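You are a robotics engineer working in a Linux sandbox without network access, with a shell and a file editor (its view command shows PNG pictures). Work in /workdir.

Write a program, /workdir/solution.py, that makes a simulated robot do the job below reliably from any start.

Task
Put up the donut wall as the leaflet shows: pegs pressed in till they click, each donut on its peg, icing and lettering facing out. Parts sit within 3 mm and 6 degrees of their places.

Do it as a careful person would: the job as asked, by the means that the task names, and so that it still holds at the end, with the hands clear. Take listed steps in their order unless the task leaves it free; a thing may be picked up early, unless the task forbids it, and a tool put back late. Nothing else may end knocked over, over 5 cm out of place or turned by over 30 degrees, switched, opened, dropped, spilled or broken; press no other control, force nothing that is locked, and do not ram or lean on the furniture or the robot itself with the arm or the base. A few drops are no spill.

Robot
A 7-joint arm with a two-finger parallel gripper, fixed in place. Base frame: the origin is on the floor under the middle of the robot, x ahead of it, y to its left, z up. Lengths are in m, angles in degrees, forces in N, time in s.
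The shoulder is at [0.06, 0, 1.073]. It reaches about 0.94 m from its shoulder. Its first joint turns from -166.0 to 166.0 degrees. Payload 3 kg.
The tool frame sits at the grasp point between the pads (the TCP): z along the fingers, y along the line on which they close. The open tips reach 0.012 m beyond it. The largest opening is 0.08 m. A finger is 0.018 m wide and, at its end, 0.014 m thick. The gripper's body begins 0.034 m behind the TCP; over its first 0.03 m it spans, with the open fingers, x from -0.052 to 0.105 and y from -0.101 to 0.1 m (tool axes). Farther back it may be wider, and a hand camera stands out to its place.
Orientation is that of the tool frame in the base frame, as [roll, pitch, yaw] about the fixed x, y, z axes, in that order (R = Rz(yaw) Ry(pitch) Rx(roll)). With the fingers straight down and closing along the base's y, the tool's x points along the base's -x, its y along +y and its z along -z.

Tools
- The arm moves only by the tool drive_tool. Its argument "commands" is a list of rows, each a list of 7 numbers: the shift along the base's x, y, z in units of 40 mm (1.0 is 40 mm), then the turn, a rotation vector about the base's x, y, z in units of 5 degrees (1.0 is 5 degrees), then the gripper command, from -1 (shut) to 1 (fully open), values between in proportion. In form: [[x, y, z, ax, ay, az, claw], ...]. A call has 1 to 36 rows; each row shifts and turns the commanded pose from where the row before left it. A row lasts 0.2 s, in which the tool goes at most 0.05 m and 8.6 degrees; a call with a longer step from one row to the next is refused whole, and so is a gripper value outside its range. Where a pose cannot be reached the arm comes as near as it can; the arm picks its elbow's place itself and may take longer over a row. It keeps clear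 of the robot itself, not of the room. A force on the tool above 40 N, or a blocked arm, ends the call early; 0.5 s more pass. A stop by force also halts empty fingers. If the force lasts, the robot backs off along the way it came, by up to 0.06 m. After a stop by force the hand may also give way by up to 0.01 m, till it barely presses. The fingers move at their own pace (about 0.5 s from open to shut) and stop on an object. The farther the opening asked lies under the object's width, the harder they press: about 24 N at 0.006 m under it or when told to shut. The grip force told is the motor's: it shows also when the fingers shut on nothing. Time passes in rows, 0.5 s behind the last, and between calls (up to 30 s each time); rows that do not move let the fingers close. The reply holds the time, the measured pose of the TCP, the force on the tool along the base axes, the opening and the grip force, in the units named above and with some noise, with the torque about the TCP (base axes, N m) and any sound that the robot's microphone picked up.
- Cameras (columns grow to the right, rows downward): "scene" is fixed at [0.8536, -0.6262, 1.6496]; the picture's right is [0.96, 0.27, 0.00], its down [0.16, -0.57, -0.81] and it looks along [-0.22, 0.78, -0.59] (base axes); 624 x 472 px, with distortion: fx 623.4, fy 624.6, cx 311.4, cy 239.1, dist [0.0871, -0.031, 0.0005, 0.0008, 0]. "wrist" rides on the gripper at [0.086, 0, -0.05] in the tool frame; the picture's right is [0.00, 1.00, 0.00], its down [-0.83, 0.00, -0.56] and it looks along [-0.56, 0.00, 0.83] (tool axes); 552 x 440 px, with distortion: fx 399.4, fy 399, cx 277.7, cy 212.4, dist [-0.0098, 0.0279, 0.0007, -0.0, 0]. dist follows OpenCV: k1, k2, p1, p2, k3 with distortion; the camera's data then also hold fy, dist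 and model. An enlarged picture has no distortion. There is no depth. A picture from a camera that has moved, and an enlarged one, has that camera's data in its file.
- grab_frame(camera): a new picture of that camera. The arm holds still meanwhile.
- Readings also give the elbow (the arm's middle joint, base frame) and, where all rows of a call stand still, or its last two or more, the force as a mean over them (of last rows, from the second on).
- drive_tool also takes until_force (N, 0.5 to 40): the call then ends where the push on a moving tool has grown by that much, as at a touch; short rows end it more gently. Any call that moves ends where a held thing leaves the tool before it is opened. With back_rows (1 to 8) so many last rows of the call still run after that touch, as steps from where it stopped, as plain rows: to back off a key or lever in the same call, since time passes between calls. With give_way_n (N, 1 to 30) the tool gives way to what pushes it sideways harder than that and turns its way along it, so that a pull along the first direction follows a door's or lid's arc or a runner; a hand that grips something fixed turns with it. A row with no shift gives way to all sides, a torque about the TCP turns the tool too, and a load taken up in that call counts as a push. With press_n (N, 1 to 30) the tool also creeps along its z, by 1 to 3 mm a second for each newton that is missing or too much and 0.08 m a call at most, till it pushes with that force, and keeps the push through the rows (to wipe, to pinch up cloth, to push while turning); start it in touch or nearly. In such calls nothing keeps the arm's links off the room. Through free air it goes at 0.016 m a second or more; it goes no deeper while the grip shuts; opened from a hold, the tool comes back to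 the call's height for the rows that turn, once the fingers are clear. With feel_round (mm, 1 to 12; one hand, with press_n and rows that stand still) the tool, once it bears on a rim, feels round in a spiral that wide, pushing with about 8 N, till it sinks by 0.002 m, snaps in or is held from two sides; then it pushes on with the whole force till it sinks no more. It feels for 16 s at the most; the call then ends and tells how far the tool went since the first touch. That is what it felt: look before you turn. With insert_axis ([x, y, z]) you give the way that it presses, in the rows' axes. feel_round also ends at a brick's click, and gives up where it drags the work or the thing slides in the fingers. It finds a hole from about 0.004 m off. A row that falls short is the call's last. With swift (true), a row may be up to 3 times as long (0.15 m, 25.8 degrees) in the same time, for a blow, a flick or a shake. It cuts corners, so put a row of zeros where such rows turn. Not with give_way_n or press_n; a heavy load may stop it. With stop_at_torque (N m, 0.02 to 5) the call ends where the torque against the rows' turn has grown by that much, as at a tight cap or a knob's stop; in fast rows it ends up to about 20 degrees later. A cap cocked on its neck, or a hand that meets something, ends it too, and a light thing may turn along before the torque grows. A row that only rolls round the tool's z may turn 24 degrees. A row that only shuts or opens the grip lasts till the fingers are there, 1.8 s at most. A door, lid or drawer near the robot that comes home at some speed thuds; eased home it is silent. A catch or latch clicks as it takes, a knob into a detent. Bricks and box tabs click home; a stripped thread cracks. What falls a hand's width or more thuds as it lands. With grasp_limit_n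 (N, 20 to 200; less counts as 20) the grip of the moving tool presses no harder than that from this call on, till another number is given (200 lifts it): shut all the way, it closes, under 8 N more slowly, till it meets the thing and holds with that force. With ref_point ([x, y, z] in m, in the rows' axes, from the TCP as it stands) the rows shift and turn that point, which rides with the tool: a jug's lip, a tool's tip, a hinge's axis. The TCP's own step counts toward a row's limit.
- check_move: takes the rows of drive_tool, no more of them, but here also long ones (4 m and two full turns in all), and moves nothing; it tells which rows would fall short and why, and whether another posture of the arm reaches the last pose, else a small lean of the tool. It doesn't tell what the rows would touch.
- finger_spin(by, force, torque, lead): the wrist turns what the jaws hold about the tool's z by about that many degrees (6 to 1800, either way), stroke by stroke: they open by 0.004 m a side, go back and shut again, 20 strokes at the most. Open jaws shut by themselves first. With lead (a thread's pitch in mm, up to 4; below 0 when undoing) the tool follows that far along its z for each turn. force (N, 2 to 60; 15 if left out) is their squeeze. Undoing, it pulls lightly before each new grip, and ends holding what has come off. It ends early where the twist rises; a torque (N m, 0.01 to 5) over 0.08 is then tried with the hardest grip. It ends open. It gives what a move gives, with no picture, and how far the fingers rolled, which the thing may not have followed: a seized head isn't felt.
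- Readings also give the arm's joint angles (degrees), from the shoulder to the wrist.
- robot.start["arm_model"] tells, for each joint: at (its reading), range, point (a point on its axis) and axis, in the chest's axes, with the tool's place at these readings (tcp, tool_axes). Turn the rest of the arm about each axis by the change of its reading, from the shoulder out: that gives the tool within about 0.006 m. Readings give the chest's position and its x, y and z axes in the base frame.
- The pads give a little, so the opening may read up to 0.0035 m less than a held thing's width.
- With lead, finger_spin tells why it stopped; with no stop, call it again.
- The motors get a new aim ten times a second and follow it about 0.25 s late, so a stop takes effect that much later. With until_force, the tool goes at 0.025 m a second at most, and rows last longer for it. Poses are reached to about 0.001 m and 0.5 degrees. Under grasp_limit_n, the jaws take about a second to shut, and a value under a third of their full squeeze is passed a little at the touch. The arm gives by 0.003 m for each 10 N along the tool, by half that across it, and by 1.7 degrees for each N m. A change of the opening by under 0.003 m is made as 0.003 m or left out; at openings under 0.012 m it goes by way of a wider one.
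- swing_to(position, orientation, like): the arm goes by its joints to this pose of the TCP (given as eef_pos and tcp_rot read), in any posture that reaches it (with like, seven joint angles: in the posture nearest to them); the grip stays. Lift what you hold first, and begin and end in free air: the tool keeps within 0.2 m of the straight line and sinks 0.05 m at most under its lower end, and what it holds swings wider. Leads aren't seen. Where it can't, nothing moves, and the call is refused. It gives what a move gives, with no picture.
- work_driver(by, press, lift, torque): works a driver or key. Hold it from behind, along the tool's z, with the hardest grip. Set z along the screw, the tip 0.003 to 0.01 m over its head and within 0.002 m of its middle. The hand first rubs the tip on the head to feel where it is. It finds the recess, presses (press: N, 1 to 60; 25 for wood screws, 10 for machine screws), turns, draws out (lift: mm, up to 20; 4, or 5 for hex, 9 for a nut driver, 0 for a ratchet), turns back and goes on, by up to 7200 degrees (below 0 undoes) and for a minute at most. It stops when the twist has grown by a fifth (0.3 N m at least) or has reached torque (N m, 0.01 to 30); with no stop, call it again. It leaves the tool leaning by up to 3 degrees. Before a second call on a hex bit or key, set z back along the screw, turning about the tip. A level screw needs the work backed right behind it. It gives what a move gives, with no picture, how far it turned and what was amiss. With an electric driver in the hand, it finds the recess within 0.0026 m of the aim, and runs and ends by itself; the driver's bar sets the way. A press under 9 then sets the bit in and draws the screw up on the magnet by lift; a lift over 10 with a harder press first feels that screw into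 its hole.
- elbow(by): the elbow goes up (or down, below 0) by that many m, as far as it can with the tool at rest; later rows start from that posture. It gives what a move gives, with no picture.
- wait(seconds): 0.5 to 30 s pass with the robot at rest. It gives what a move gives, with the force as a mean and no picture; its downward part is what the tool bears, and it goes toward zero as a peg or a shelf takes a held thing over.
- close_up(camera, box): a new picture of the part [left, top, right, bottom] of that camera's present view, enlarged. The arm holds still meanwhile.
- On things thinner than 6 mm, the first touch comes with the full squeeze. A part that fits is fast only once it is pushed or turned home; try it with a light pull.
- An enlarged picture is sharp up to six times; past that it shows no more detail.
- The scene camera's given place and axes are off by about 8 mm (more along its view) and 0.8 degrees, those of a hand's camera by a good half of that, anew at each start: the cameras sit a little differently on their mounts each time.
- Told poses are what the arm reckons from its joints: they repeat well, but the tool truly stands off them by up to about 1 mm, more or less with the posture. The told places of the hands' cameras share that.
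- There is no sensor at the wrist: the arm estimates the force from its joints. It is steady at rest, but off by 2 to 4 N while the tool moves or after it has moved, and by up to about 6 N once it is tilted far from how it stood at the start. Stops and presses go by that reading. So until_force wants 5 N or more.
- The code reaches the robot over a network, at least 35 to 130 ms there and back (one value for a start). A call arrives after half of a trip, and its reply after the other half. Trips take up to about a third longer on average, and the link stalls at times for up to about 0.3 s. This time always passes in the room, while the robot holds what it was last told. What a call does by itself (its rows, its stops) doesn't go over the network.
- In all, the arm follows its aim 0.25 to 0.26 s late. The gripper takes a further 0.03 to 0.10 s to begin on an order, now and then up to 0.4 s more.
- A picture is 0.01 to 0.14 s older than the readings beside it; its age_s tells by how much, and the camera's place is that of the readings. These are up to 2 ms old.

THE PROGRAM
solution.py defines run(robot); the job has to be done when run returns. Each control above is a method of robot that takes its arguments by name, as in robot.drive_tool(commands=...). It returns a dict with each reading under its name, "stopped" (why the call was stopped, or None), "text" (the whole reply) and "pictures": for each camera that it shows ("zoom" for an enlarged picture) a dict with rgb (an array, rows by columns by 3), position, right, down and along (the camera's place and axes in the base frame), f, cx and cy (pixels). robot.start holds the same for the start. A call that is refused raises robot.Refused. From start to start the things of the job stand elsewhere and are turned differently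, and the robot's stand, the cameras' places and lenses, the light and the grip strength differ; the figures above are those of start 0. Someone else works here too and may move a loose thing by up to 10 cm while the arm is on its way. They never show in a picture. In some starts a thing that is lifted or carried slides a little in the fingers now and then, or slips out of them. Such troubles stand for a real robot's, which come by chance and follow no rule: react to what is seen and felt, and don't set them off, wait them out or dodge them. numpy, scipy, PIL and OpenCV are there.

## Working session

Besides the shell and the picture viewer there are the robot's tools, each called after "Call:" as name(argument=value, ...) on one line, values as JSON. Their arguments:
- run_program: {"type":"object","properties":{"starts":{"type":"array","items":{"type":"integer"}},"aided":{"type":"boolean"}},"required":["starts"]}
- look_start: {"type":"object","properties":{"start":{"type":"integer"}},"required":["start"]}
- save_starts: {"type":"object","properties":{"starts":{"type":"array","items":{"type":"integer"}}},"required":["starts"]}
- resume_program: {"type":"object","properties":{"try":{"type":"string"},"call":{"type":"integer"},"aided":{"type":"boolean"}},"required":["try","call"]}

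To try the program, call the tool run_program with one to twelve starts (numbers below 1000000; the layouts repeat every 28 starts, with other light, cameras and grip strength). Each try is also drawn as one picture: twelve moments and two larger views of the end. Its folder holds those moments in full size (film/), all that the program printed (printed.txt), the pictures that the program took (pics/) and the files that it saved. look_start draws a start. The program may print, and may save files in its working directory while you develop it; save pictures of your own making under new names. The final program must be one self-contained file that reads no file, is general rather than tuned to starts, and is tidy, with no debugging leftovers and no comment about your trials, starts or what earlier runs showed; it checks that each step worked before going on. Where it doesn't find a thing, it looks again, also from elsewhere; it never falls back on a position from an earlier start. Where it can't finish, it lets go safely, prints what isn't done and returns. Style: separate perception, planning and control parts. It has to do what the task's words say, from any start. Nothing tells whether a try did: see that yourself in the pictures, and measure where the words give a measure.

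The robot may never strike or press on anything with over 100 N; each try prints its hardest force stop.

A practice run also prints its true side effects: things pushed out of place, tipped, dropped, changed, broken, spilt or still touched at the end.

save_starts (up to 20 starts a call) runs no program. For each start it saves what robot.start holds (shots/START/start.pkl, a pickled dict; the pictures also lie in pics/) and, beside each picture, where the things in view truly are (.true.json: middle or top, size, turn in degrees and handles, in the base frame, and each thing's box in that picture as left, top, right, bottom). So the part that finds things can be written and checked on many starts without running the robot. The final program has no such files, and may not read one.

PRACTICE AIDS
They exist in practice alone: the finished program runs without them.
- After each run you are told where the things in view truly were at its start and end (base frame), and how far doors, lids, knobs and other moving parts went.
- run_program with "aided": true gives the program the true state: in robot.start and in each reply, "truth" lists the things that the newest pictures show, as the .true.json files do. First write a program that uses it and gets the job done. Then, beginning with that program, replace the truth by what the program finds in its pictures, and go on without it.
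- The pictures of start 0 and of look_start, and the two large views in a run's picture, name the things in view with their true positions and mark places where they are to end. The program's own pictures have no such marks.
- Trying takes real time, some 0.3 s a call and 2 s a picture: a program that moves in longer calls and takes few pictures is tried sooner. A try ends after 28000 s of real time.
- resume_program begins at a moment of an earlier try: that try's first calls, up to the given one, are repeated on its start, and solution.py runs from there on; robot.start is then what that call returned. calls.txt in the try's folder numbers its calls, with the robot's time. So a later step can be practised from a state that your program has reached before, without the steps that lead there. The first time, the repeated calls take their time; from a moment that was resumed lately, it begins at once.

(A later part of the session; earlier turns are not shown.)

```bash
cd /workdir && ls && wc -l src/* dev/run_dev.py dev/dbg.py && cat mk.sh && cat dev/run_dev.py && cat src/d3_job.py
```

```text
dev
mk.sh
pics
runs
shots
solution.py
src
start0
   139 src/a_head.py
   321 src/b1_camera.py
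   175 src/b2_things.py
   172 src/b3_small.py
    85 src/b4_wall.py
   148 src/b5_fallen.py
   286 src/c1_kin.py
   164 src/c2_grasps.py
   154 src/d1_arm.py
   180 src/d2_bench.py
   720 src/d3_job.py
    11 dev/run_dev.py
    38 dev/dbg.py
  2593 total
cd /workdir; cat src/a_*.py src/b*.py src/c*.py src/d*.py dev/dbg.py dev/run_dev.py > solution.py; python -c "exec(open('solution.py').read())"
def run(robot):
    robot=Spy(robot); job=Job(robot); robot.arm=job.arm
    import builtins
    robot.drops=dict(put_up_sign=[1,0.35],press_peg=[2,0.15],hang_donut=[4,0.3]); robot.rng=np.random.default_rng(int(abs(robot.start['eef_pos'][0])*1e5))
    globals()['print']=lambda *a: robot.log('## '+' '.join(str(x) for x in a))
    np.set_printoptions(precision=4,suppress=True)
    try: job.do()
    except Exception as e:
        import traceback; robot.log('## FAIL '+traceback.format_exc()); builtins.print('FAIL',repr(e))
    json.dump(dict(foot=job.foot.tolist()),open('state.json','w'))
    robot.wait(seconds=3); robot.grab_frame(camera='scene'); job.look()


# ------------------------------------------------------------------------------------------------
# Control: the job
# ------------------------------------------------------------------------------------------------
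WALL = ("board", "foot")


class Job(Bench):
    """The leaflet's steps. Each raises Trouble if it did not work, and can then be tried again."""

    def __init__(self, robot):
        super().__init__(robot)
        self.foot = self.board = self.sign = self.peg_holder = None
        self.standing_pegs = []
        self.board_up = self.sign_up = self.sign_handled = False
        self.pegs_in, self.donuts_on = set(), set()
        self.corners_tried, self.hole_offsets, self.flaws = [], [], []

    @property
    def seat(self):
        """Where the board stands in the foot."""
        return self.foot @ shift(SLOT_X, 0, FOOT[2] - SLOT[2])

    @property
    def ahead(self):
        return heading(self.foot[:, 0])

    # The foot ------------------------------------------------------------------------------------
    def find_the_foot(self):
        arm = self.arm
        arm.move(shift(0, 0, max(1.15 - place(arm.tool)[2], 0)) @ arm.tool)
        for distance, azimuth in itertools.product((0.62, 0.48), (40, 5, 75, -25, 105, -55)):
            picture = self.view(SHOULDER * (1, 1, 0) + distance * bearing(azimuth) + TABLE_Z * Z, [azimuth], [74, 66], 0.58,
                                but=["foot"])
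            foot = picture and find_foot(picture)
            if foot is not None:
                self.note_foot(foot)
                if self.table is None:
                    self.table, arm.gain = self.foot, white_balance([picture], foot)
                    self.room.furnish(self.table)
                return
        raise Missing("the marble foot was not found")

    def note_foot(self, foot):
        self.foot = standing(*place(foot)[:2], heading(foot[:, 0]))
        self.room.things["foot"] = [Box.on(self.foot, FOOT)]

    def calibrate_camera(self):
        pictures = []
        for azimuths, elevations, distance, roll in CALIBRATION_VIEWS:
            options = [Option(0.2 * (i + j) + 0.01 * abs(twist),
                              [viewpoint(carry(self.foot, FOOT[2] * Z), self.ahead + azimuth, elevation, distance, roll + twist)])
                       for i, azimuth in enumerate(azimuths) for j, elevation in enumerate(elevations) for twist in either_way(30)]
            if self.begin([option for option in options if self.room.hand_gap(option.tools, 0.08)[0] > 0.02]):
                pictures.append(self.look(but=["foot"]))
        foot, mount, support = calibrate(pictures, self.foot) if len(pictures) > 2 else (None, None, 0)
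        if support < 0.75:
            self.find_the_foot()
            raise Trouble("the camera could not be calibrated on the foot")
        self.arm.mount, self.arm.gain = mount, white_balance(pictures, foot)
        self.note_foot(foot)

    # The board -----------------------------------------------------------------------------------
    def find_the_board(self):
        for picture in self.survey(["left"], but=["board", "board holder"]):
            board = find_board(picture)
            if board is not None:
                self.note_board(board)
                self.room.expect_unseen(0.06)
                return
        raise Missing("the board was not found")

    def note_board(self, board):
        self.board = board
        self.room.things["board"] = board_boxes(board)
        if apart(board, self.seat)[0] > 0.05:
            self.room.things["board holder"] = [Box.on(board @ shift(0, 0, -0.008), BOARD_HOLDER)]

    def see_board(self):
        """Measures the board from close by, wherever it stands."""
        picture = self.view(carry(self.board, 0.12 * Z), heading(self.board[:, 0]) + np.array(either_way(25, 45)), (50, 60),
                            0.36, but=[*WALL, "board holder"])
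        if picture and apart(self.board, self.seat)[0] < 0.05:
            board = fit_wall(picture, self.seat, range(len(HOLES)), (), 0.8)
            board = fit_board(picture, self.board) if board is None else board
        else:
            board = picture and find_board(picture)
        if board is None:
            self.find_the_board()
            raise Trouble("the board is not where it was")
        self.note_board(board)

    def board_ways(self, hold):
        """The options for bringing the board so held into the slot, by either corner."""
        return [Option(0, [self.seat @ stage @ hold for stage in [shift(0, 0, 0.03) @ corner_first(side)[0], np.eye(4)]], side)
                for side in (1, -1)]

    def take_board(self):
        arm, later = self.arm, self.room.supposing(board=[])
        option = self.begin(grasps(self.room, self.board, BOARD_HOLDS, 0.05, 0.06, 0.05),
                            lambda option: later.choose(self.board_ways(option.hold), option.joints))
        if not option:
            raise Trouble("the board is out of reach")
        self.look()  # DEV
        self.pinch(option.tools[1], 0.05, BOARD[0], board_boxes(self.board), upright=True)
        hold = inverse(self.board) @ arm.tool
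        self.room.things["board"] = []
        arm.move(shift(0, 0, 0.05) @ arm.aim, speed=0.08)
        return hold

    def slot_board(self, hold, side):
        """Lowers the held board into the slot. Returns how far above its seat it comes to bear."""
        arm = self.arm
        stages = [self.seat @ stage @ hold for stage in corner_first(side)]
        arm.arrive(stages[0])
        if all(arm.toward(stage, 0.02, until_force=14) for stage in stages[1:]):
            if arm.toward(shift(0, 0, -0.008) @ self.seat @ hold, 0.02, until_force=8):
                return np.inf
        print("board miss", (place(inverse(self.seat) @ arm.tool @ inverse(hold)) * 1000).round(1))  # DEV
        return place(inverse(self.seat) @ arm.tool @ inverse(hold))[2]

    def board_seated(self):
        way, twist = difference(np.eye(4), inverse(self.seat) @ self.board)
        print("board seen", (way * 1000).round(1), twist.round(1))  # DEV
        return np.linalg.norm(way[:2]) < 0.008 and way[2] < 0.004 and abs(twist[0]) < 1.2

    def put_up_board(self):
        arm = self.arm
        self.note_board(self.board)
        self.see_board()
        if not self.board_seated():
            hold = self.take_board()
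            option = self.begin([way._replace(cost=5 * self.corners_tried.count(way.hold)) for way in self.board_ways(hold)])
            if not option:
                raise Trouble("the slot is out of reach")
            if not shows_foot(self.look(but=["foot"]), self.foot):
                self.put_back()
                self.note_board(self.board)
                self.find_the_foot()
                self.calibrate_camera()
                raise Trouble("the foot is not where it was")
            self.corners_tried.append(option.hold)
            if self.slot_board(hold, option.hold) > 0.01:
                arm.move(shift(0, 0, 0.05) @ arm.tool, speed=0.08)
                raise Trouble("the board did not go into the slot")
            self.note_board(arm.tool @ inverse(hold))
            self.let_go(0.05, 0.06)
            self.see_board()
            if not self.board_seated():
                raise Trouble("the board is not down in the slot")
        self.board_up = True
        self.note_wall(self.seat)

    # The wall as it stands -----------------------------------------------------------------------
    def note_wall(self, board):
        """Takes over how the seated board leans, and enters what is on it."""
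        self.board = self.seat @ turn(Y, np.clip(lean_of(board), -ROCK, ROCK))
        self.room.things.update({
            "board": board_boxes(self.board),
            "hung sign": [Box.on(self.board @ shift(0, 0, BOARD[2]), SIGN)] * self.sign_up,
            "hung pegs": [peg_box(on_wall(self.board, index)) for index in self.pegs_in],
            "hung donuts": [box for index in self.donuts_on for box in donut_boxes(donut_place(self.board, index))]})

    def see_wall(self, picture):
        """The board's pose as this picture has it."""
        board = fit_wall(picture, self.board, set(range(len(HOLES))) - self.pegs_in, self.pegs_in - self.donuts_on)
        if board is None:
            raise Trouble("the board is not where it was")
        print("wall", (place(inverse(self.seat) @ board) * 1000).round(1), difference(np.eye(4), inverse(self.seat) @ board)[1].round(1))  # DEV
        self.note_wall(board)
        return board

    def wall_views(self, sides):
        """Pictures of the wall from the front and so far to the sides, in all of which the board is at self.board."""
        pictures, boards = [], []
        for side in sides:
            picture = self.view(carry(self.seat, (-0.02, 0, 0.135)), self.ahead + side + np.array(either_way(10, 20)),
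                                (45, 53, 61), 0.32, but=[*WALL, "hung sign", "hung donuts"])
            if picture:
                boards.append(self.see_wall(picture.behind(self.room.things["hung sign"] + self.room.things["hung donuts"])))
                pictures.append(picture)
        if not pictures:
            raise Trouble("found no view of the wall")
        self.note_wall(self.seat @ turn(Y, np.mean([lean_of(board) for board in boards])))
        return [aligned(picture, board, self.board) for picture, board in zip(pictures, boards)]

    def for_the_hand(self, board):
        """Where the hand finds the board that the camera shows at this pose, going by the pegs that went in."""
        return board @ shift(0, *np.median(self.hole_offsets + [(0, 0.0012)], 0))

    # The sign ------------------------------------------------------------------------------------
    def find_standing_sign(self, everywhere):
        """The sign that stands on the table, facing as it does, or None."""
        for sign in itertools.chain([self.sign], map(find_sign, self.survey(["left", "behind", "front"], everywhere=everywhere))):
            if sign is None or not self.on_table(sign):
                continue
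            self.note_sign(sign)
            across = heading(sign[:, 0]) + (180 if sign[:2, 0] @ (place(sign) - SHOULDER)[:2] < 0 else 0)
            for sides in ([0, 180, 30, -30, 150, -150], [180, 45, -45, 135, -135]):
                picture = self.view(carry(sign, 0.02 * Z), across + np.array(sides), (55, 65, 42), 0.22)
                for close in (find_sign(picture), fit_sign(picture, sign)) if picture else ():
                    facing = None if close is None else lettering(picture, close)
                    if facing is not None:
                        return facing
        return None

    def find_fallen_sign(self):
        """The sign, however it lies, or None."""
        first = [] if self.sign is None else [carry(self.sign, SIGN[2] / 2 * Z)]
        for sign, pictures in self.find_fallen(sign_shape(), self.survey(["behind", "left", "front"]), [], first):
            for read in (lettering, slotted):
                sign = next((told for picture in pictures if sign is not None and (told := read(picture, sign)) is not None), None)
            if sign is not None:
                self.note_sign(sign)
                with contextlib.suppress(Missing):
                    self.find_the_pegs()
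                return sign
        return None

    def find_the_sign(self):
        sign = None if self.sign_handled else self.find_standing_sign(everywhere=True)
        self.note_sign(self.find_fallen_sign() if sign is None else sign)
        if self.sign is None:
            raise Missing("the sign was not found")

    def note_sign(self, sign):
        self.sign = sign
        self.room.things["sign"] = [] if sign is None else [Box.on(sign, SIGN)]

    def sign_way(self, hold):
        tools = [self.seat @ shift(0, 0, BOARD[2] + rise) @ hold for rise in (0.04, 0)]
        clear = box_gaps(np.array(tools), HAND_BOXES + finger_boxes(0.05), [Box.on(self.seat, BOARD)]).min() > 0.004
        return [Option(0, tools)] * bool(clear)

    def sign_grasp(self, room, sign):
        """The grasp that takes the sign from this pose straight to its tab, or None."""
        holds = SIGN_HOLDS if sign[2, 2] > 0.9 else [(cost, hold) for cost, hold in SIGN_END_HOLDS
                                                     if abs(hold[0, 1]) > 0.99 and hold[2, 3] > SIGN[2] / 2]
        return room.choose(grasps(room.supposing(sign=[Box.on(sign, SIGN)]), sign, holds, 0.05, 0.06, 0.05), self.arm.joints,
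                           lambda option: room.choose(self.sign_way(option.hold), option.joints))

    def take_sign(self, option, width):
        """Returns the hold in which the sign ends up."""
        arm, up = self.arm, np.abs(self.sign[2, :3]).round(1)
        arm.travel(option.joints)
        sign = fit_sign(self.look(), self.sign, np.r_[0.003 * (1 - up), up], 0.005)
        if sign is None:
            raise Trouble("the sign is not where it was")
        tool = sign @ option.hold
        sign, self.sign_handled = tool @ inverse(pinched(option.hold)), True
        self.pinch(tool, width, between_fingers(SIGN, option.hold), [Box.on(sign, SIGN)], upright=sign[2, 2] > 0.9)
        hold = inverse(sign) @ arm.tool
        self.room.things["sign"] = []
        arm.move(shift(0, 0, 0.05) @ arm.aim, speed=0.1)
        return hold

    def fetch_sign(self):
        """Brings the sign to a handier spot. If it has fallen over it is stood on end, from where it can be taken upright."""
        upright, table = self.sign[2, 2] > 0.9, self.see_table()
        later = self.room.supposing(board=board_boxes(self.seat), sign=[])
        for width, back in ((0.075, 0.06), (0.07, 0.05), (0.062, 0.04)):
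            options = grasps(self.room, self.sign, SIGN_FETCHES if upright else SIGN_END_HOLDS, width, back, 0.05)
< truncated lines 299-473 >
...home(hole, hold, feel):
                break
            arm.move(option.tools[0])
        else:
            raise Trouble("the peg did not click in")
        self.hole_offsets.append(carry(inverse(board), place(arm.tool @ inverse(hold)))[1:] - HOLES[index])
        self.pegs_in.add(index)
        self.note_pegs(others)
        self.note_wall(self.board)
        arm.toward(shift(0.002 * hole[:3, 2]) @ arm.tool, 0.02)
        self.let_go(0.03, 0.06)

    # The donuts ----------------------------------------------------------------------------------
    def measure_donut(self, face, guess):
        """The loose donut as two close pictures show it, and one of the pictures; or None if it is not there."""
        pictures = []
        for picture in self.close_views(place(guess), 0.16, (48, 58, 38, 68)):
            near = [donut for other, donut in self.see_donuts(picture) if other == face and apart(donut, guess)[0] < 0.02]
            if near:
                pictures, guess = pictures + [picture], near[0]
            if len(pictures) == 2 or len(self.other_donuts(guess)) == len(self.loose_donuts):
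                break
        donut, support = best_donut(pictures, guess, face) if pictures else (guess, 0)
        print("measured", face, place(donut), np.degrees(np.arccos(donut[2, 2])).round(), len(pictures), round(support, 2))  # DEV
        if support > 0.45:
            donut = along_axis(Z if donut[2, 2] > np.cos(np.radians(4.5)) else donut[:3, 2], place(donut))
            return above_table(donut, donut_shape(face)), pictures[0]
        self.note_donuts(self.other_donuts(guess))
        return None

    def flat_donut(self, colour):
        """The handiest of the known donuts that lie with this icing up, as measure_donut gives it."""
        for _ in range(4):
            known = [donut for face, donut in self.loose_donuts if face == colour]
            measured = known and self.measure_donut(colour, min(known, key=lambda donut: apart(donut, shift(SHOULDER))[0]
                                                                + self.mishaps_at(donut)))
            if measured:
                return measured
        return None

    def short_of(self, colour):
        """Whether more donuts of this colour have yet to be hung than are known to lie with their icing up."""
        return (sum(face == colour for face, _ in self.loose_donuts) + sum(ICINGS[index] == colour for index in self.donuts_on)
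                < ICINGS.count(colour))

    def donut_search(self, colour, everywhere, known):
        """Wide pictures, for as long as a donut of this colour is missing. `known` is kept up with those that are not."""
        surveys = self.survey(["right", "front"], everywhere=everywhere)
        while self.short_of(colour) and (picture := next(surveys, None)):
            self.see_donuts(picture)
            known[:] = self.room.boxes_of("hung pegs", "hung donuts") + [
                box for face, donut in self.loose_donuts if face != "dough" for box in donut_boxes(donut)]
            if self.short_of(colour):
                yield picture

    def fallen_donut(self, colour):
        """A missing donut of this colour, however it lies, and a picture of it; or None."""
        known = []
        list(self.donut_search(colour, False, known))
        for donut, close in self.find_fallen(donut_shape(colour), self.donut_search(colour, True, known), known):
            if donut[2, 2] < 0.8 or face_of(close[0], donut) in (colour, None):
                return donut, close[0]
        return None

    def find_a_donut(self, colour):
        """A fallen donut comes first, since it would be in the way of the others."""
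        for find in (self.fallen_donut, self.flat_donut) * 2:
            if found := find(colour):
                return found
        raise Missing(f"no {colour} donut was found")

    def without(self, donut):
        """The room as it will be once this donut is taken."""
        return self.room.supposing(donuts=[box for _, other in self.other_donuts(donut) for box in donut_boxes(other)])

    def donut_grasps(self, donut, picture, holds):
        """Grasps of the donut; those that bring a fingertip down on the slate cost more."""
        options = []
        for option in grasps(self.without(donut), donut, holds, 0.07, 0.06, 0.06):
            tips = carry(option.tools[1], grid([-0.011, 0, 0.011], [-0.052, -0.04, -0.03, 0.03, 0.04, 0.052], [0.012]))
            low = tips[:, 2].min() < TABLE_Z + 0.008
            options.append(option._replace(cost=option.cost + 12 * low * slate_share(picture, tips)))
        return options

    def clasp(self, donut, tool, width):
        """Takes gentle hold of a donut. Returns a function that tells the hold from a picture, or None if it cannot."""
        arm = self.arm
        self.descend(tool, width)
        for opening, enough in ((0.0503, 0.8), (0.049, 0.4)):
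            arm.grip(0.058, 20)
            arm.grip(opening, 20)
            squeezes = []
            for _ in range(4):
                arm.rest(0.5)
                squeezes.append(arm.squeeze)
            print("clasp", arm.opening, squeezes)  # DEV
            if np.mean(squeezes[1:]) > enough:
                break
        else:
            self.let_go(width, 0.06)
            raise Trouble("the fingers missed the donut")
        hold, first = upright_hold(inverse(donut) @ arm.tool), arm.look()

        def hold_in(picture):
            motion = slid(first, picture, hold)
            return None if motion is None else inverse(motion) @ hold

        self.hold(donut_boxes(donut), lambda: arm.feels_something() or hold_in(arm.look()) is not None)
        return hold_in

    def take_donut(self, colour, donut, option):
        arm = self.arm
        arm.travel(option.joints)
        self.mishaps.append(donut)
        picture = self.look()
        if not lies_there(picture, donut_shape(colour), donut):
            self.see_donuts(picture)
            raise Trouble("the donut is not where it was")
        hold_in = self.clasp(donut, option.tools[1], 0.07)
        self.note_donuts(self.other_donuts(donut))
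        arm.move(shift(0, 0, 0.06) @ arm.aim, speed=0.1)
        return hold_in

    def lay_out_donut(self, colour, donut, picture):
        """Takes a donut that cannot be hung as it lies, and lays it on a free spot with the icing up."""
        table = self.see_table()
        options = [option._replace(cost=option.cost + laying(upright_hold(option.hold))[0])
                   for option in self.donut_grasps(donut, picture, TURNING_HOLDS)]
        option, spot = self.plan_move(table, options, lambda hold: (laying(upright_hold(hold))[1], upright_hold(hold)),
                                      lambda rest: donut_boxes(shift(place(rest))))
        if not option:
            self.mishaps.append(donut)
            raise Trouble("found no way to lay the donut out")
        print("lay out", option.cost, upright_hold(option.hold)[2], laying(upright_hold(option.hold))[1][2])  # DEV
        self.take_donut(colour, donut, option)
        self.put_down(spot)
        self.see_donuts(next(self.close_views(place(spot.hold), 0.3), None) or self.look())

    def donut_way(self, room, index, hold):
        tools = [on_wall(self.board, index, out) @ upright_hold(hold) for out in (0.085, DONUT_STANDOFF)]
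        return [Option(0, tools)] if room.hand_gap(tools, 0.064, but=["hung donuts"]).min() > 0.002 else []

    def release_donut(self, peg, hold, hold_in):
        """Brings the held donut, which is round the peg or before it, to its place, and lets go of it there."""
        arm = self.arm
        arm.load = arm.load._replace(present=None)
        for _ in range(2):
            arm.arrive(peg @ shift(0, 0, DONUT_STANDOFF) @ hold, 0.04, place(inverse(hold)))
            now = hold_in(arm.look())
            if now is None or apart(inverse(now), inverse(hold))[0] < 0.001:
                break
            hold = now
        self.let_go(0.064, 0.08)

    def hang_donut(self, index):
        arm, colour = self.arm, ICINGS[index]
        donut, picture = self.find_a_donut(colour)
        options = self.donut_grasps(donut, picture, DONUT_HOLDS) if donut[2, 2] > 0.6 and face_of(picture, donut) == colour else []
        room = self.without(donut)
        option = room.choose(options, arm.joints, lambda option: room.choose(self.donut_way(room, index, option.hold), option.joints))
        if not option:
            self.lay_out_donut(colour, donut, picture)
            raise Trouble("the donut had to be laid out first")
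        hold_in = self.take_donut(colour, donut, option)
        if not self.begin(self.donut_way(self.room, index, option.hold)):
            raise Trouble("the peg is out of reach")
        picture = self.look(but=[*WALL, "load"])
        hold = hold_in(picture)
        if hold is None:
            if arm.load.present():
                raise Trouble("the donut has slid too far in the fingers")
            arm.load = Load()
            raise Dropped("the donut has left the fingers")
        picture = picture.behind([box.moved(picture.tool) for box in arm.load.boxes])
        board = self.see_wall(picture)
        peg = on_wall(self.for_the_hand(board), index)
        arm.arrive(peg @ shift(0, 0, 0.058) @ hold, point=place(inverse(hold)))
        self.release_donut(peg, hold, hold_in)
        if face_of(self.look(but=WALL), donut_place(board, index)) != colour:
            if fit_hung_donut(self.wall_views([-30, 30]), self.board, index) is None:
                raise Dropped("the donut did not stay on its peg")
        self.donuts_on.add(index)
        self.note_wall(self.board)

    # Truing up -----------------------------------------------------------------------------------
    def move_donut(self, index, donut):
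        """Takes hold of a hung donut again and brings it to its place."""
        room = self.room.supposing(**{"hung donuts": [box for other in self.donuts_on - {index}
                                                      for box in donut_boxes(donut_place(self.board, other))]})
        holds = [(cost + 3 * shallow, hold) for shallow in (0, 1) for cost, hold in round_holds(0.004 + 0.003 * shallow, either_way(12, 24))
                 if hold[1, 1] < -0.999]
        offset = inverse(on_wall(self.board, index)) @ donut
        offset = pose(turn(X, difference(np.eye(4), offset)[1][0])[:3, :3], (-DONUT_SAG, 0, offset[2, 3]))
        option = self.begin(grasps(room, on_wall(self.board, index) @ offset, holds, 0.066, 0.07, 0))
        if not option:
            raise Trouble("the hung donut is out of reach")
        peg = on_wall(self.for_the_hand(self.see_wall(self.look(but=WALL))), index)
        hold_in = self.clasp(peg @ offset, peg @ offset @ option.hold, 0.066)
        self.arm.load = Load()
        self.arm.arrive(peg @ shift(DONUT_SAG, 0, 0) @ offset @ option.hold, 0.02)
        self.release_donut(peg, option.hold, hold_in)

    def right_board(self):
        """Pushes the board upright by the end of its top middle peg."""
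        arm = self.arm
        tools = [[on_wall(self.for_the_hand(self.seat), 1, PEG_BODY + 0.012 + out) @ downward((0, 0, 0), 0) @ turn(Y, tilt)
                  for out in (0.05, 0.014, -0.002)] for tilt in either_way(15)]
        option = self.begin([Option(rank, way) for rank, way in enumerate(tools)])
        if not option:
            raise Trouble("the board is out of reach")
        arm.grip(0)
        arm.arrive(option.tools[1])
        arm.toward(option.tools[2], 0.01, until_force=9)
        arm.move(option.tools[0], speed=0.05)
        arm.grip(0.05)

    def inspect(self, allowed):
        """Measures the wall and notes its flaws. Returns the donuts that are further off than allowed."""
        pictures, astray, self.flaws = self.wall_views([-30, 30, 0]), {}, []
        if self.sign_up and self.sign_error(pictures) is None:
            self.flaws.append("the sign is not seen on its tab")
        for index in sorted(self.donuts_on):
            donut = fit_hung_donut(pictures, self.board, index)
            if donut is None:
                print("donut", index, "not seen")  # DEV
                if all(face_of(picture, donut_place(self.board, index)) != ICINGS[index] for picture in pictures):
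                    self.donuts_on.remove(index)
                continue
            way, twist = difference(np.eye(4), inverse(donut_place(self.board, index)) @ donut)
            print("donut", index, (way * 1000).round(1), twist.round(1))  # DEV
            if abs(way[2]) > allowed or abs(twist[0]) > 3.5:
                astray[index] = donut
            if abs(way[2]) > 0.003 or abs(twist[0]) > 6:
                self.flaws.append(f"donut {index + 1} is off its place")
        print("lean", round(lean_of(self.board), 2))  # DEV
        self.note_wall(self.board)
        return astray

    # The whole -----------------------------------------------------------------------------------
    def attempt(self, step, *arguments, tries=6):
        """Tries a step till it works. Returns whether it did."""
        while tries > 0:
            try:
                step(*arguments)
                return True
            except Trouble as trouble:
                print(f"{step.__name__}: {trouble}")
                tries -= 3 if isinstance(trouble, Missing) else 1
                if isinstance(trouble, Dropped):
                    self.arm.rest(2)
                    self.arm.robot.grab_frame(camera="scene")  # DEV
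                    self.look()  # DEV
            if self.arm.load.boxes:
                with contextlib.suppress(Trouble):
                    self.put_back()
        return False

    def hang_donuts(self, count):
        """Hangs the donuts that are missing on the first so many pegs, and trues up all that hang."""
        for allowed in (0.0014, 0.0019, 0.0024, 1):
            for index in sorted((self.pegs_in & set(range(count))) - self.donuts_on):
                self.attempt(self.hang_donut, index, tries=9)
            hung = len(self.donuts_on)
            astray = self.inspect(allowed)
            if allowed == 1 or not astray and len(self.donuts_on) == hung:
                break
            for index, donut in astray.items():
                self.attempt(self.move_donut, index, donut, tries=1)
        if lean_of(self.board) < -0.9 and 1 in self.pegs_in:
            self.attempt(self.right_board, tries=2)
            self.inspect(1)

    def do(self):
        if not all(self.attempt(step) for step in (self.find_the_foot, self.find_the_board, self.calibrate_camera)):
            return
        self.attempt(self.ready_sign, tries=3)
        if not self.attempt(self.put_up_board):
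            return
        self.attempt(self.put_up_sign, tries=9)
        for _ in HOLES:
            self.attempt(self.press_peg, tries=9)
        for count in (3, 6):
            self.attempt(self.hang_donuts, count, tries=2)
```

```bash
cd /workdir && sed -n 282,465p src/d3_job.py
```

```text
        home = self.board @ shift(0, 0, BOARD[2])
        sign = fit_hung_sign(pictures, home)
        print("sign seen", sign is not None and [part.round(4) for part in difference(np.eye(4), inverse(home) @ sign)])  # DEV
        return None if sign is None else apart(sign, home)

    def put_up_sign(self):
        arm = self.arm
        self.find_the_sign()
        option = self.sign_grasp(self.room, self.sign)
        if not option:
            self.fetch_sign()
            raise Trouble("the sign had to be set down anew first")
        hold = self.take_sign(option, 0.05)
        option = self.begin(self.sign_way(hold))
        if not option:
            raise Trouble("the tab is out of reach")
        seated = option.tools[1]
        arm.arrive(shift(0, 0, TAB[2] + 0.005) @ seated)
        arm.toward(shift(0, 0, -0.004) @ seated, 0.02, until_force=7)
        for feel in (3, 6):
            print("sign miss", (difference(seated, arm.tool)[0] * 1000).round(1))  # DEV
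            if difference(seated, arm.tool)[0][2] > 0.006:
                arm.press(8, -Z, feel)
        if difference(seated, arm.tool)[0][2] > 0.008:
            arm.move(shift(0, 0, 0.03) @ arm.tool, speed=0.05)
            raise Trouble("the sign did not go onto the tab")
        self.sign_up = True
        self.note_sign(None)
        self.note_wall(self.board)
        self.let_go(0.05, 0.06)
        self.sign_error(self.wall_views([0]))

    # The pegs ------------------------------------------------------------------------------------
    def find_the_pegs(self):
        for holder in itertools.chain([self.peg_holder], map(find_peg_holder, self.survey(["left", "front"]))):
            if holder is None or not self.on_table(holder):
                continue
            for picture in itertools.islice(self.close_views(carry(holder, 0.03 * Z), 0.25), 2):
                close = find_peg_holder(picture)
                if close is not None:
                    seats = [close @ shift(seat) for seat in PEG_SEATS]
                    self.peg_holder = close
                    self.note_pegs([seat for seat in seats if shows_peg(picture, seat) is not False])
                    self.room.expect_unseen(0.022)
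                    return
        raise Missing("the pegs were not found")

    def note_pegs(self, pegs):
        self.standing_pegs = pegs
        self.room.things["pegs"] = [Box.on(self.peg_holder, PEG_HOLDER)] + [peg_box(peg) for peg in pegs]

    def peg_ways(self, hold):
        """The options for bringing a peg so held into a free hole, rolled as the hand needs; best with the camera on top."""
        options = []
        for rank, index in enumerate(index for index in PEG_ORDER if index not in self.pegs_in):
            for roll in range(0, 360, 15):
                rolled = turn(Z, roll) @ upright_hold(hold)
                tools = [on_wall(self.seat, index, out) @ rolled for out in (0.06, 0)]
                tools.append(tools[1] @ shift(0, 0, -0.06))
                gap = self.room.hand_gap(tools, 0.03).min()
                if gap > 0.003:
                    options.append(Option(rank + 25 * (0.15 - place(rolled @ CAMERA)[0]) + 0.02 * min(roll, 360 - roll)
                                          + 200 * max(0.008 - gap, 0), tools, (index, rolled)))
        return options

    def grip_peg(self, peg, hold, width=0.03):
        """Takes and lifts the peg. Returns the hold."""
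        arm = self.arm
        self.pinch(peg @ hold, width, between_fingers(PEG_SIZE, hold), [peg_box(peg)])
        hold = inverse(peg) @ arm.tool
        arm.move(shift(0, 0, 0.02) @ arm.aim, speed=0.04)
        arm.move(shift(0, 0, 0.055) @ arm.aim)
        return hold

    def take_standing_peg(self, pegs):
        """Returns the hold, and the pegs that are left. Till they are noted again, none counts as known."""
        options = []
        for peg in pegs:
            rank = 8 * carry(inverse(self.foot), place(peg))[1] + 3 * self.mishaps_at(peg)
            options += [option._replace(cost=option.cost + rank, hold=(peg, option.hold))
                        for option in grasps(self.room, peg, PEG_HOLDS, 0.03, 0.055, 0.03)]
        option = self.begin(options)
        self.standing_pegs = []
        if not option:
            self.mishaps += pegs
            raise Trouble("no peg is within reach")
        guess, hold = option.hold
        self.mishaps.append(guess)
        peg = fit_peg(self.look(), guess, 0.003, 0)
        if peg is None:
            raise Trouble("the peg is not where it was")
        hold, others = self.grip_peg(peg, hold), [other for other in pegs if other is not guess]
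        self.note_pegs(others)
        self.standing_pegs = []
        return hold, others

    def fallen_peg_grasp(self, peg):
        """The grasp that takes a peg from this pose straight to a hole, or None."""
        room = self.room.supposing(fallen=[peg_box(peg)])
        return room.choose_first(grasps(room, peg, PEG_HOLDS + LYING_PEG_HOLDS, 0.03, 0.055, 0.03), self.arm.joints,
                                 lambda option: self.room.choose(self.peg_ways(option.hold), option.joints))[0]

    def take_fallen_peg(self):
        """Takes a peg that is not in its holder, and returns the hold. One that lies awkwardly is only moved."""
        self.note_pegs([])
        known = self.room.boxes_of("hung pegs", "hung donuts", "donuts")
        for peg, _ in self.find_fallen(peg_shape(), self.survey(["front", "left"]), known):
            peg = peg @ turn(Z, heading(-peg[2]))
            option, spot = self.fallen_peg_grasp(peg), None
            if not option:
                option, spot = self.plan_move(self.see_table(), grasps(self.room, peg, PEG_FETCHES, 0.066, 0.055, 0.03),
                                              on_its_side, lambda rest: [peg_box(rest)], self.fallen_peg_grasp)
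            if option:
                self.arm.travel(option.joints)
                if not lies_there(self.look(), peg_shape(), peg):
                    raise Trouble("the peg is not where it was")
                hold = self.grip_peg(peg, option.hold, 0.066 if spot else 0.03)
                if not spot:
                    return hold
                self.put_down(spot)
                raise Trouble("the peg had to be set down anew first")
        raise Missing("no peg was found within reach")

    def push_home(self, hole, hold, feel):
        """Presses the held peg into the hole. Returns whether it is fast; if not, it is out again."""
        arm, axis = self.arm, -hole[:3, 2]
        near, touching = (hole @ shift(0, 0, PEG_TENON + gap) @ hold for gap in (0.008, 0))
        arm.arrive(near, point=place(inverse(hold)))
        arm.clicked = False
        arm.toward(touching, 0.02, until_force=8)
        arm.press(8, axis, feel)
        for newtons in (10, 13):
            if not arm.clicked:
                arm.press(newtons, axis)
        print("peg", arm.clicked, (place(inverse(hole) @ arm.tool @ inverse(hold)) * 1000).round(1))  # DEV
        if arm.clicked:
            return True
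        home = carry(inverse(hole), place(arm.tool @ inverse(hold)))[2] < 0
        if home:
            arm.toward(shift(-0.004 * axis) @ arm.tool, 0.02)
        return not arm.toward(near, 0.02, until_force=6 if home else 14) and home

    def press_peg(self):
        arm = self.arm
        if not self.standing_pegs:
            self.find_the_pegs()
        pegs = [peg for peg in self.standing_pegs if self.mishaps_at(peg) < 3]
        hold, others = self.take_standing_peg(pegs) if pegs else (self.take_fallen_peg(), [])
        option = self.begin(self.peg_ways(hold))
        if not option:
            raise Trouble("no hole is within reach")
        index, hold = option.hold
        for feel in (3, 5, 7):
            picture = self.look(but=[*WALL, "load"])
            board = self.see_wall(picture.behind([box.moved(picture.tool) for box in arm.load.boxes]))
            hole = pose(on_wall(self.seat @ turn(Y, ROCK / 2), index)[:3, :3], place(on_wall(self.for_the_hand(board), index)))
            if self.push_home(hole, hold, feel):
                break
            arm.move(option.tools[0])
        else:
            raise Trouble("the peg did not click in")
        self.hole_offsets.append(carry(inverse(board), place(arm.tool @ inverse(hold)))[1:] - HOLES[index])
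        self.pegs_in.add(index)
        self.note_pegs(others)
        self.note_wall(self.board)
        arm.toward(shift(0.002 * hole[:3, 2]) @ arm.tool, 0.02)
        self.let_go(0.03, 0.06)

    # The donuts ----------------------------------------------------------------------------------
    def measure_donut(self, face, guess):
        """The loose donut as two close pictures show it, and one of the pictures; or None if it is not there."""
        pictures = []
        for picture in self.close_views(place(guess), 0.16, (48, 58, 38, 68)):
            near = [donut for other, donut in self.see_donuts(picture) if other == face and apart(donut, guess)[0] < 0.02]
            if near:
                pictures, guess = pictures + [picture], near[0]
            if len(pictures) == 2 or len(self.other_donuts(guess)) == len(self.loose_donuts):
                break
        donut, support = best_donut(pictures, guess, face) if pictures else (guess, 0)
        print("measured", face, place(donut), np.degrees(np.arccos(donut[2, 2])).round(), len(pictures), round(support, 2))  # DEV
        if support > 0.45:
            donut = along_axis(Z if donut[2, 2] > np.cos(np.radians(4.5)) else donut[:3, 2], place(donut))
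            return above_table(donut, donut_shape(face)), pictures[0]
        self.note_donuts(self.other_donuts(guess))
```

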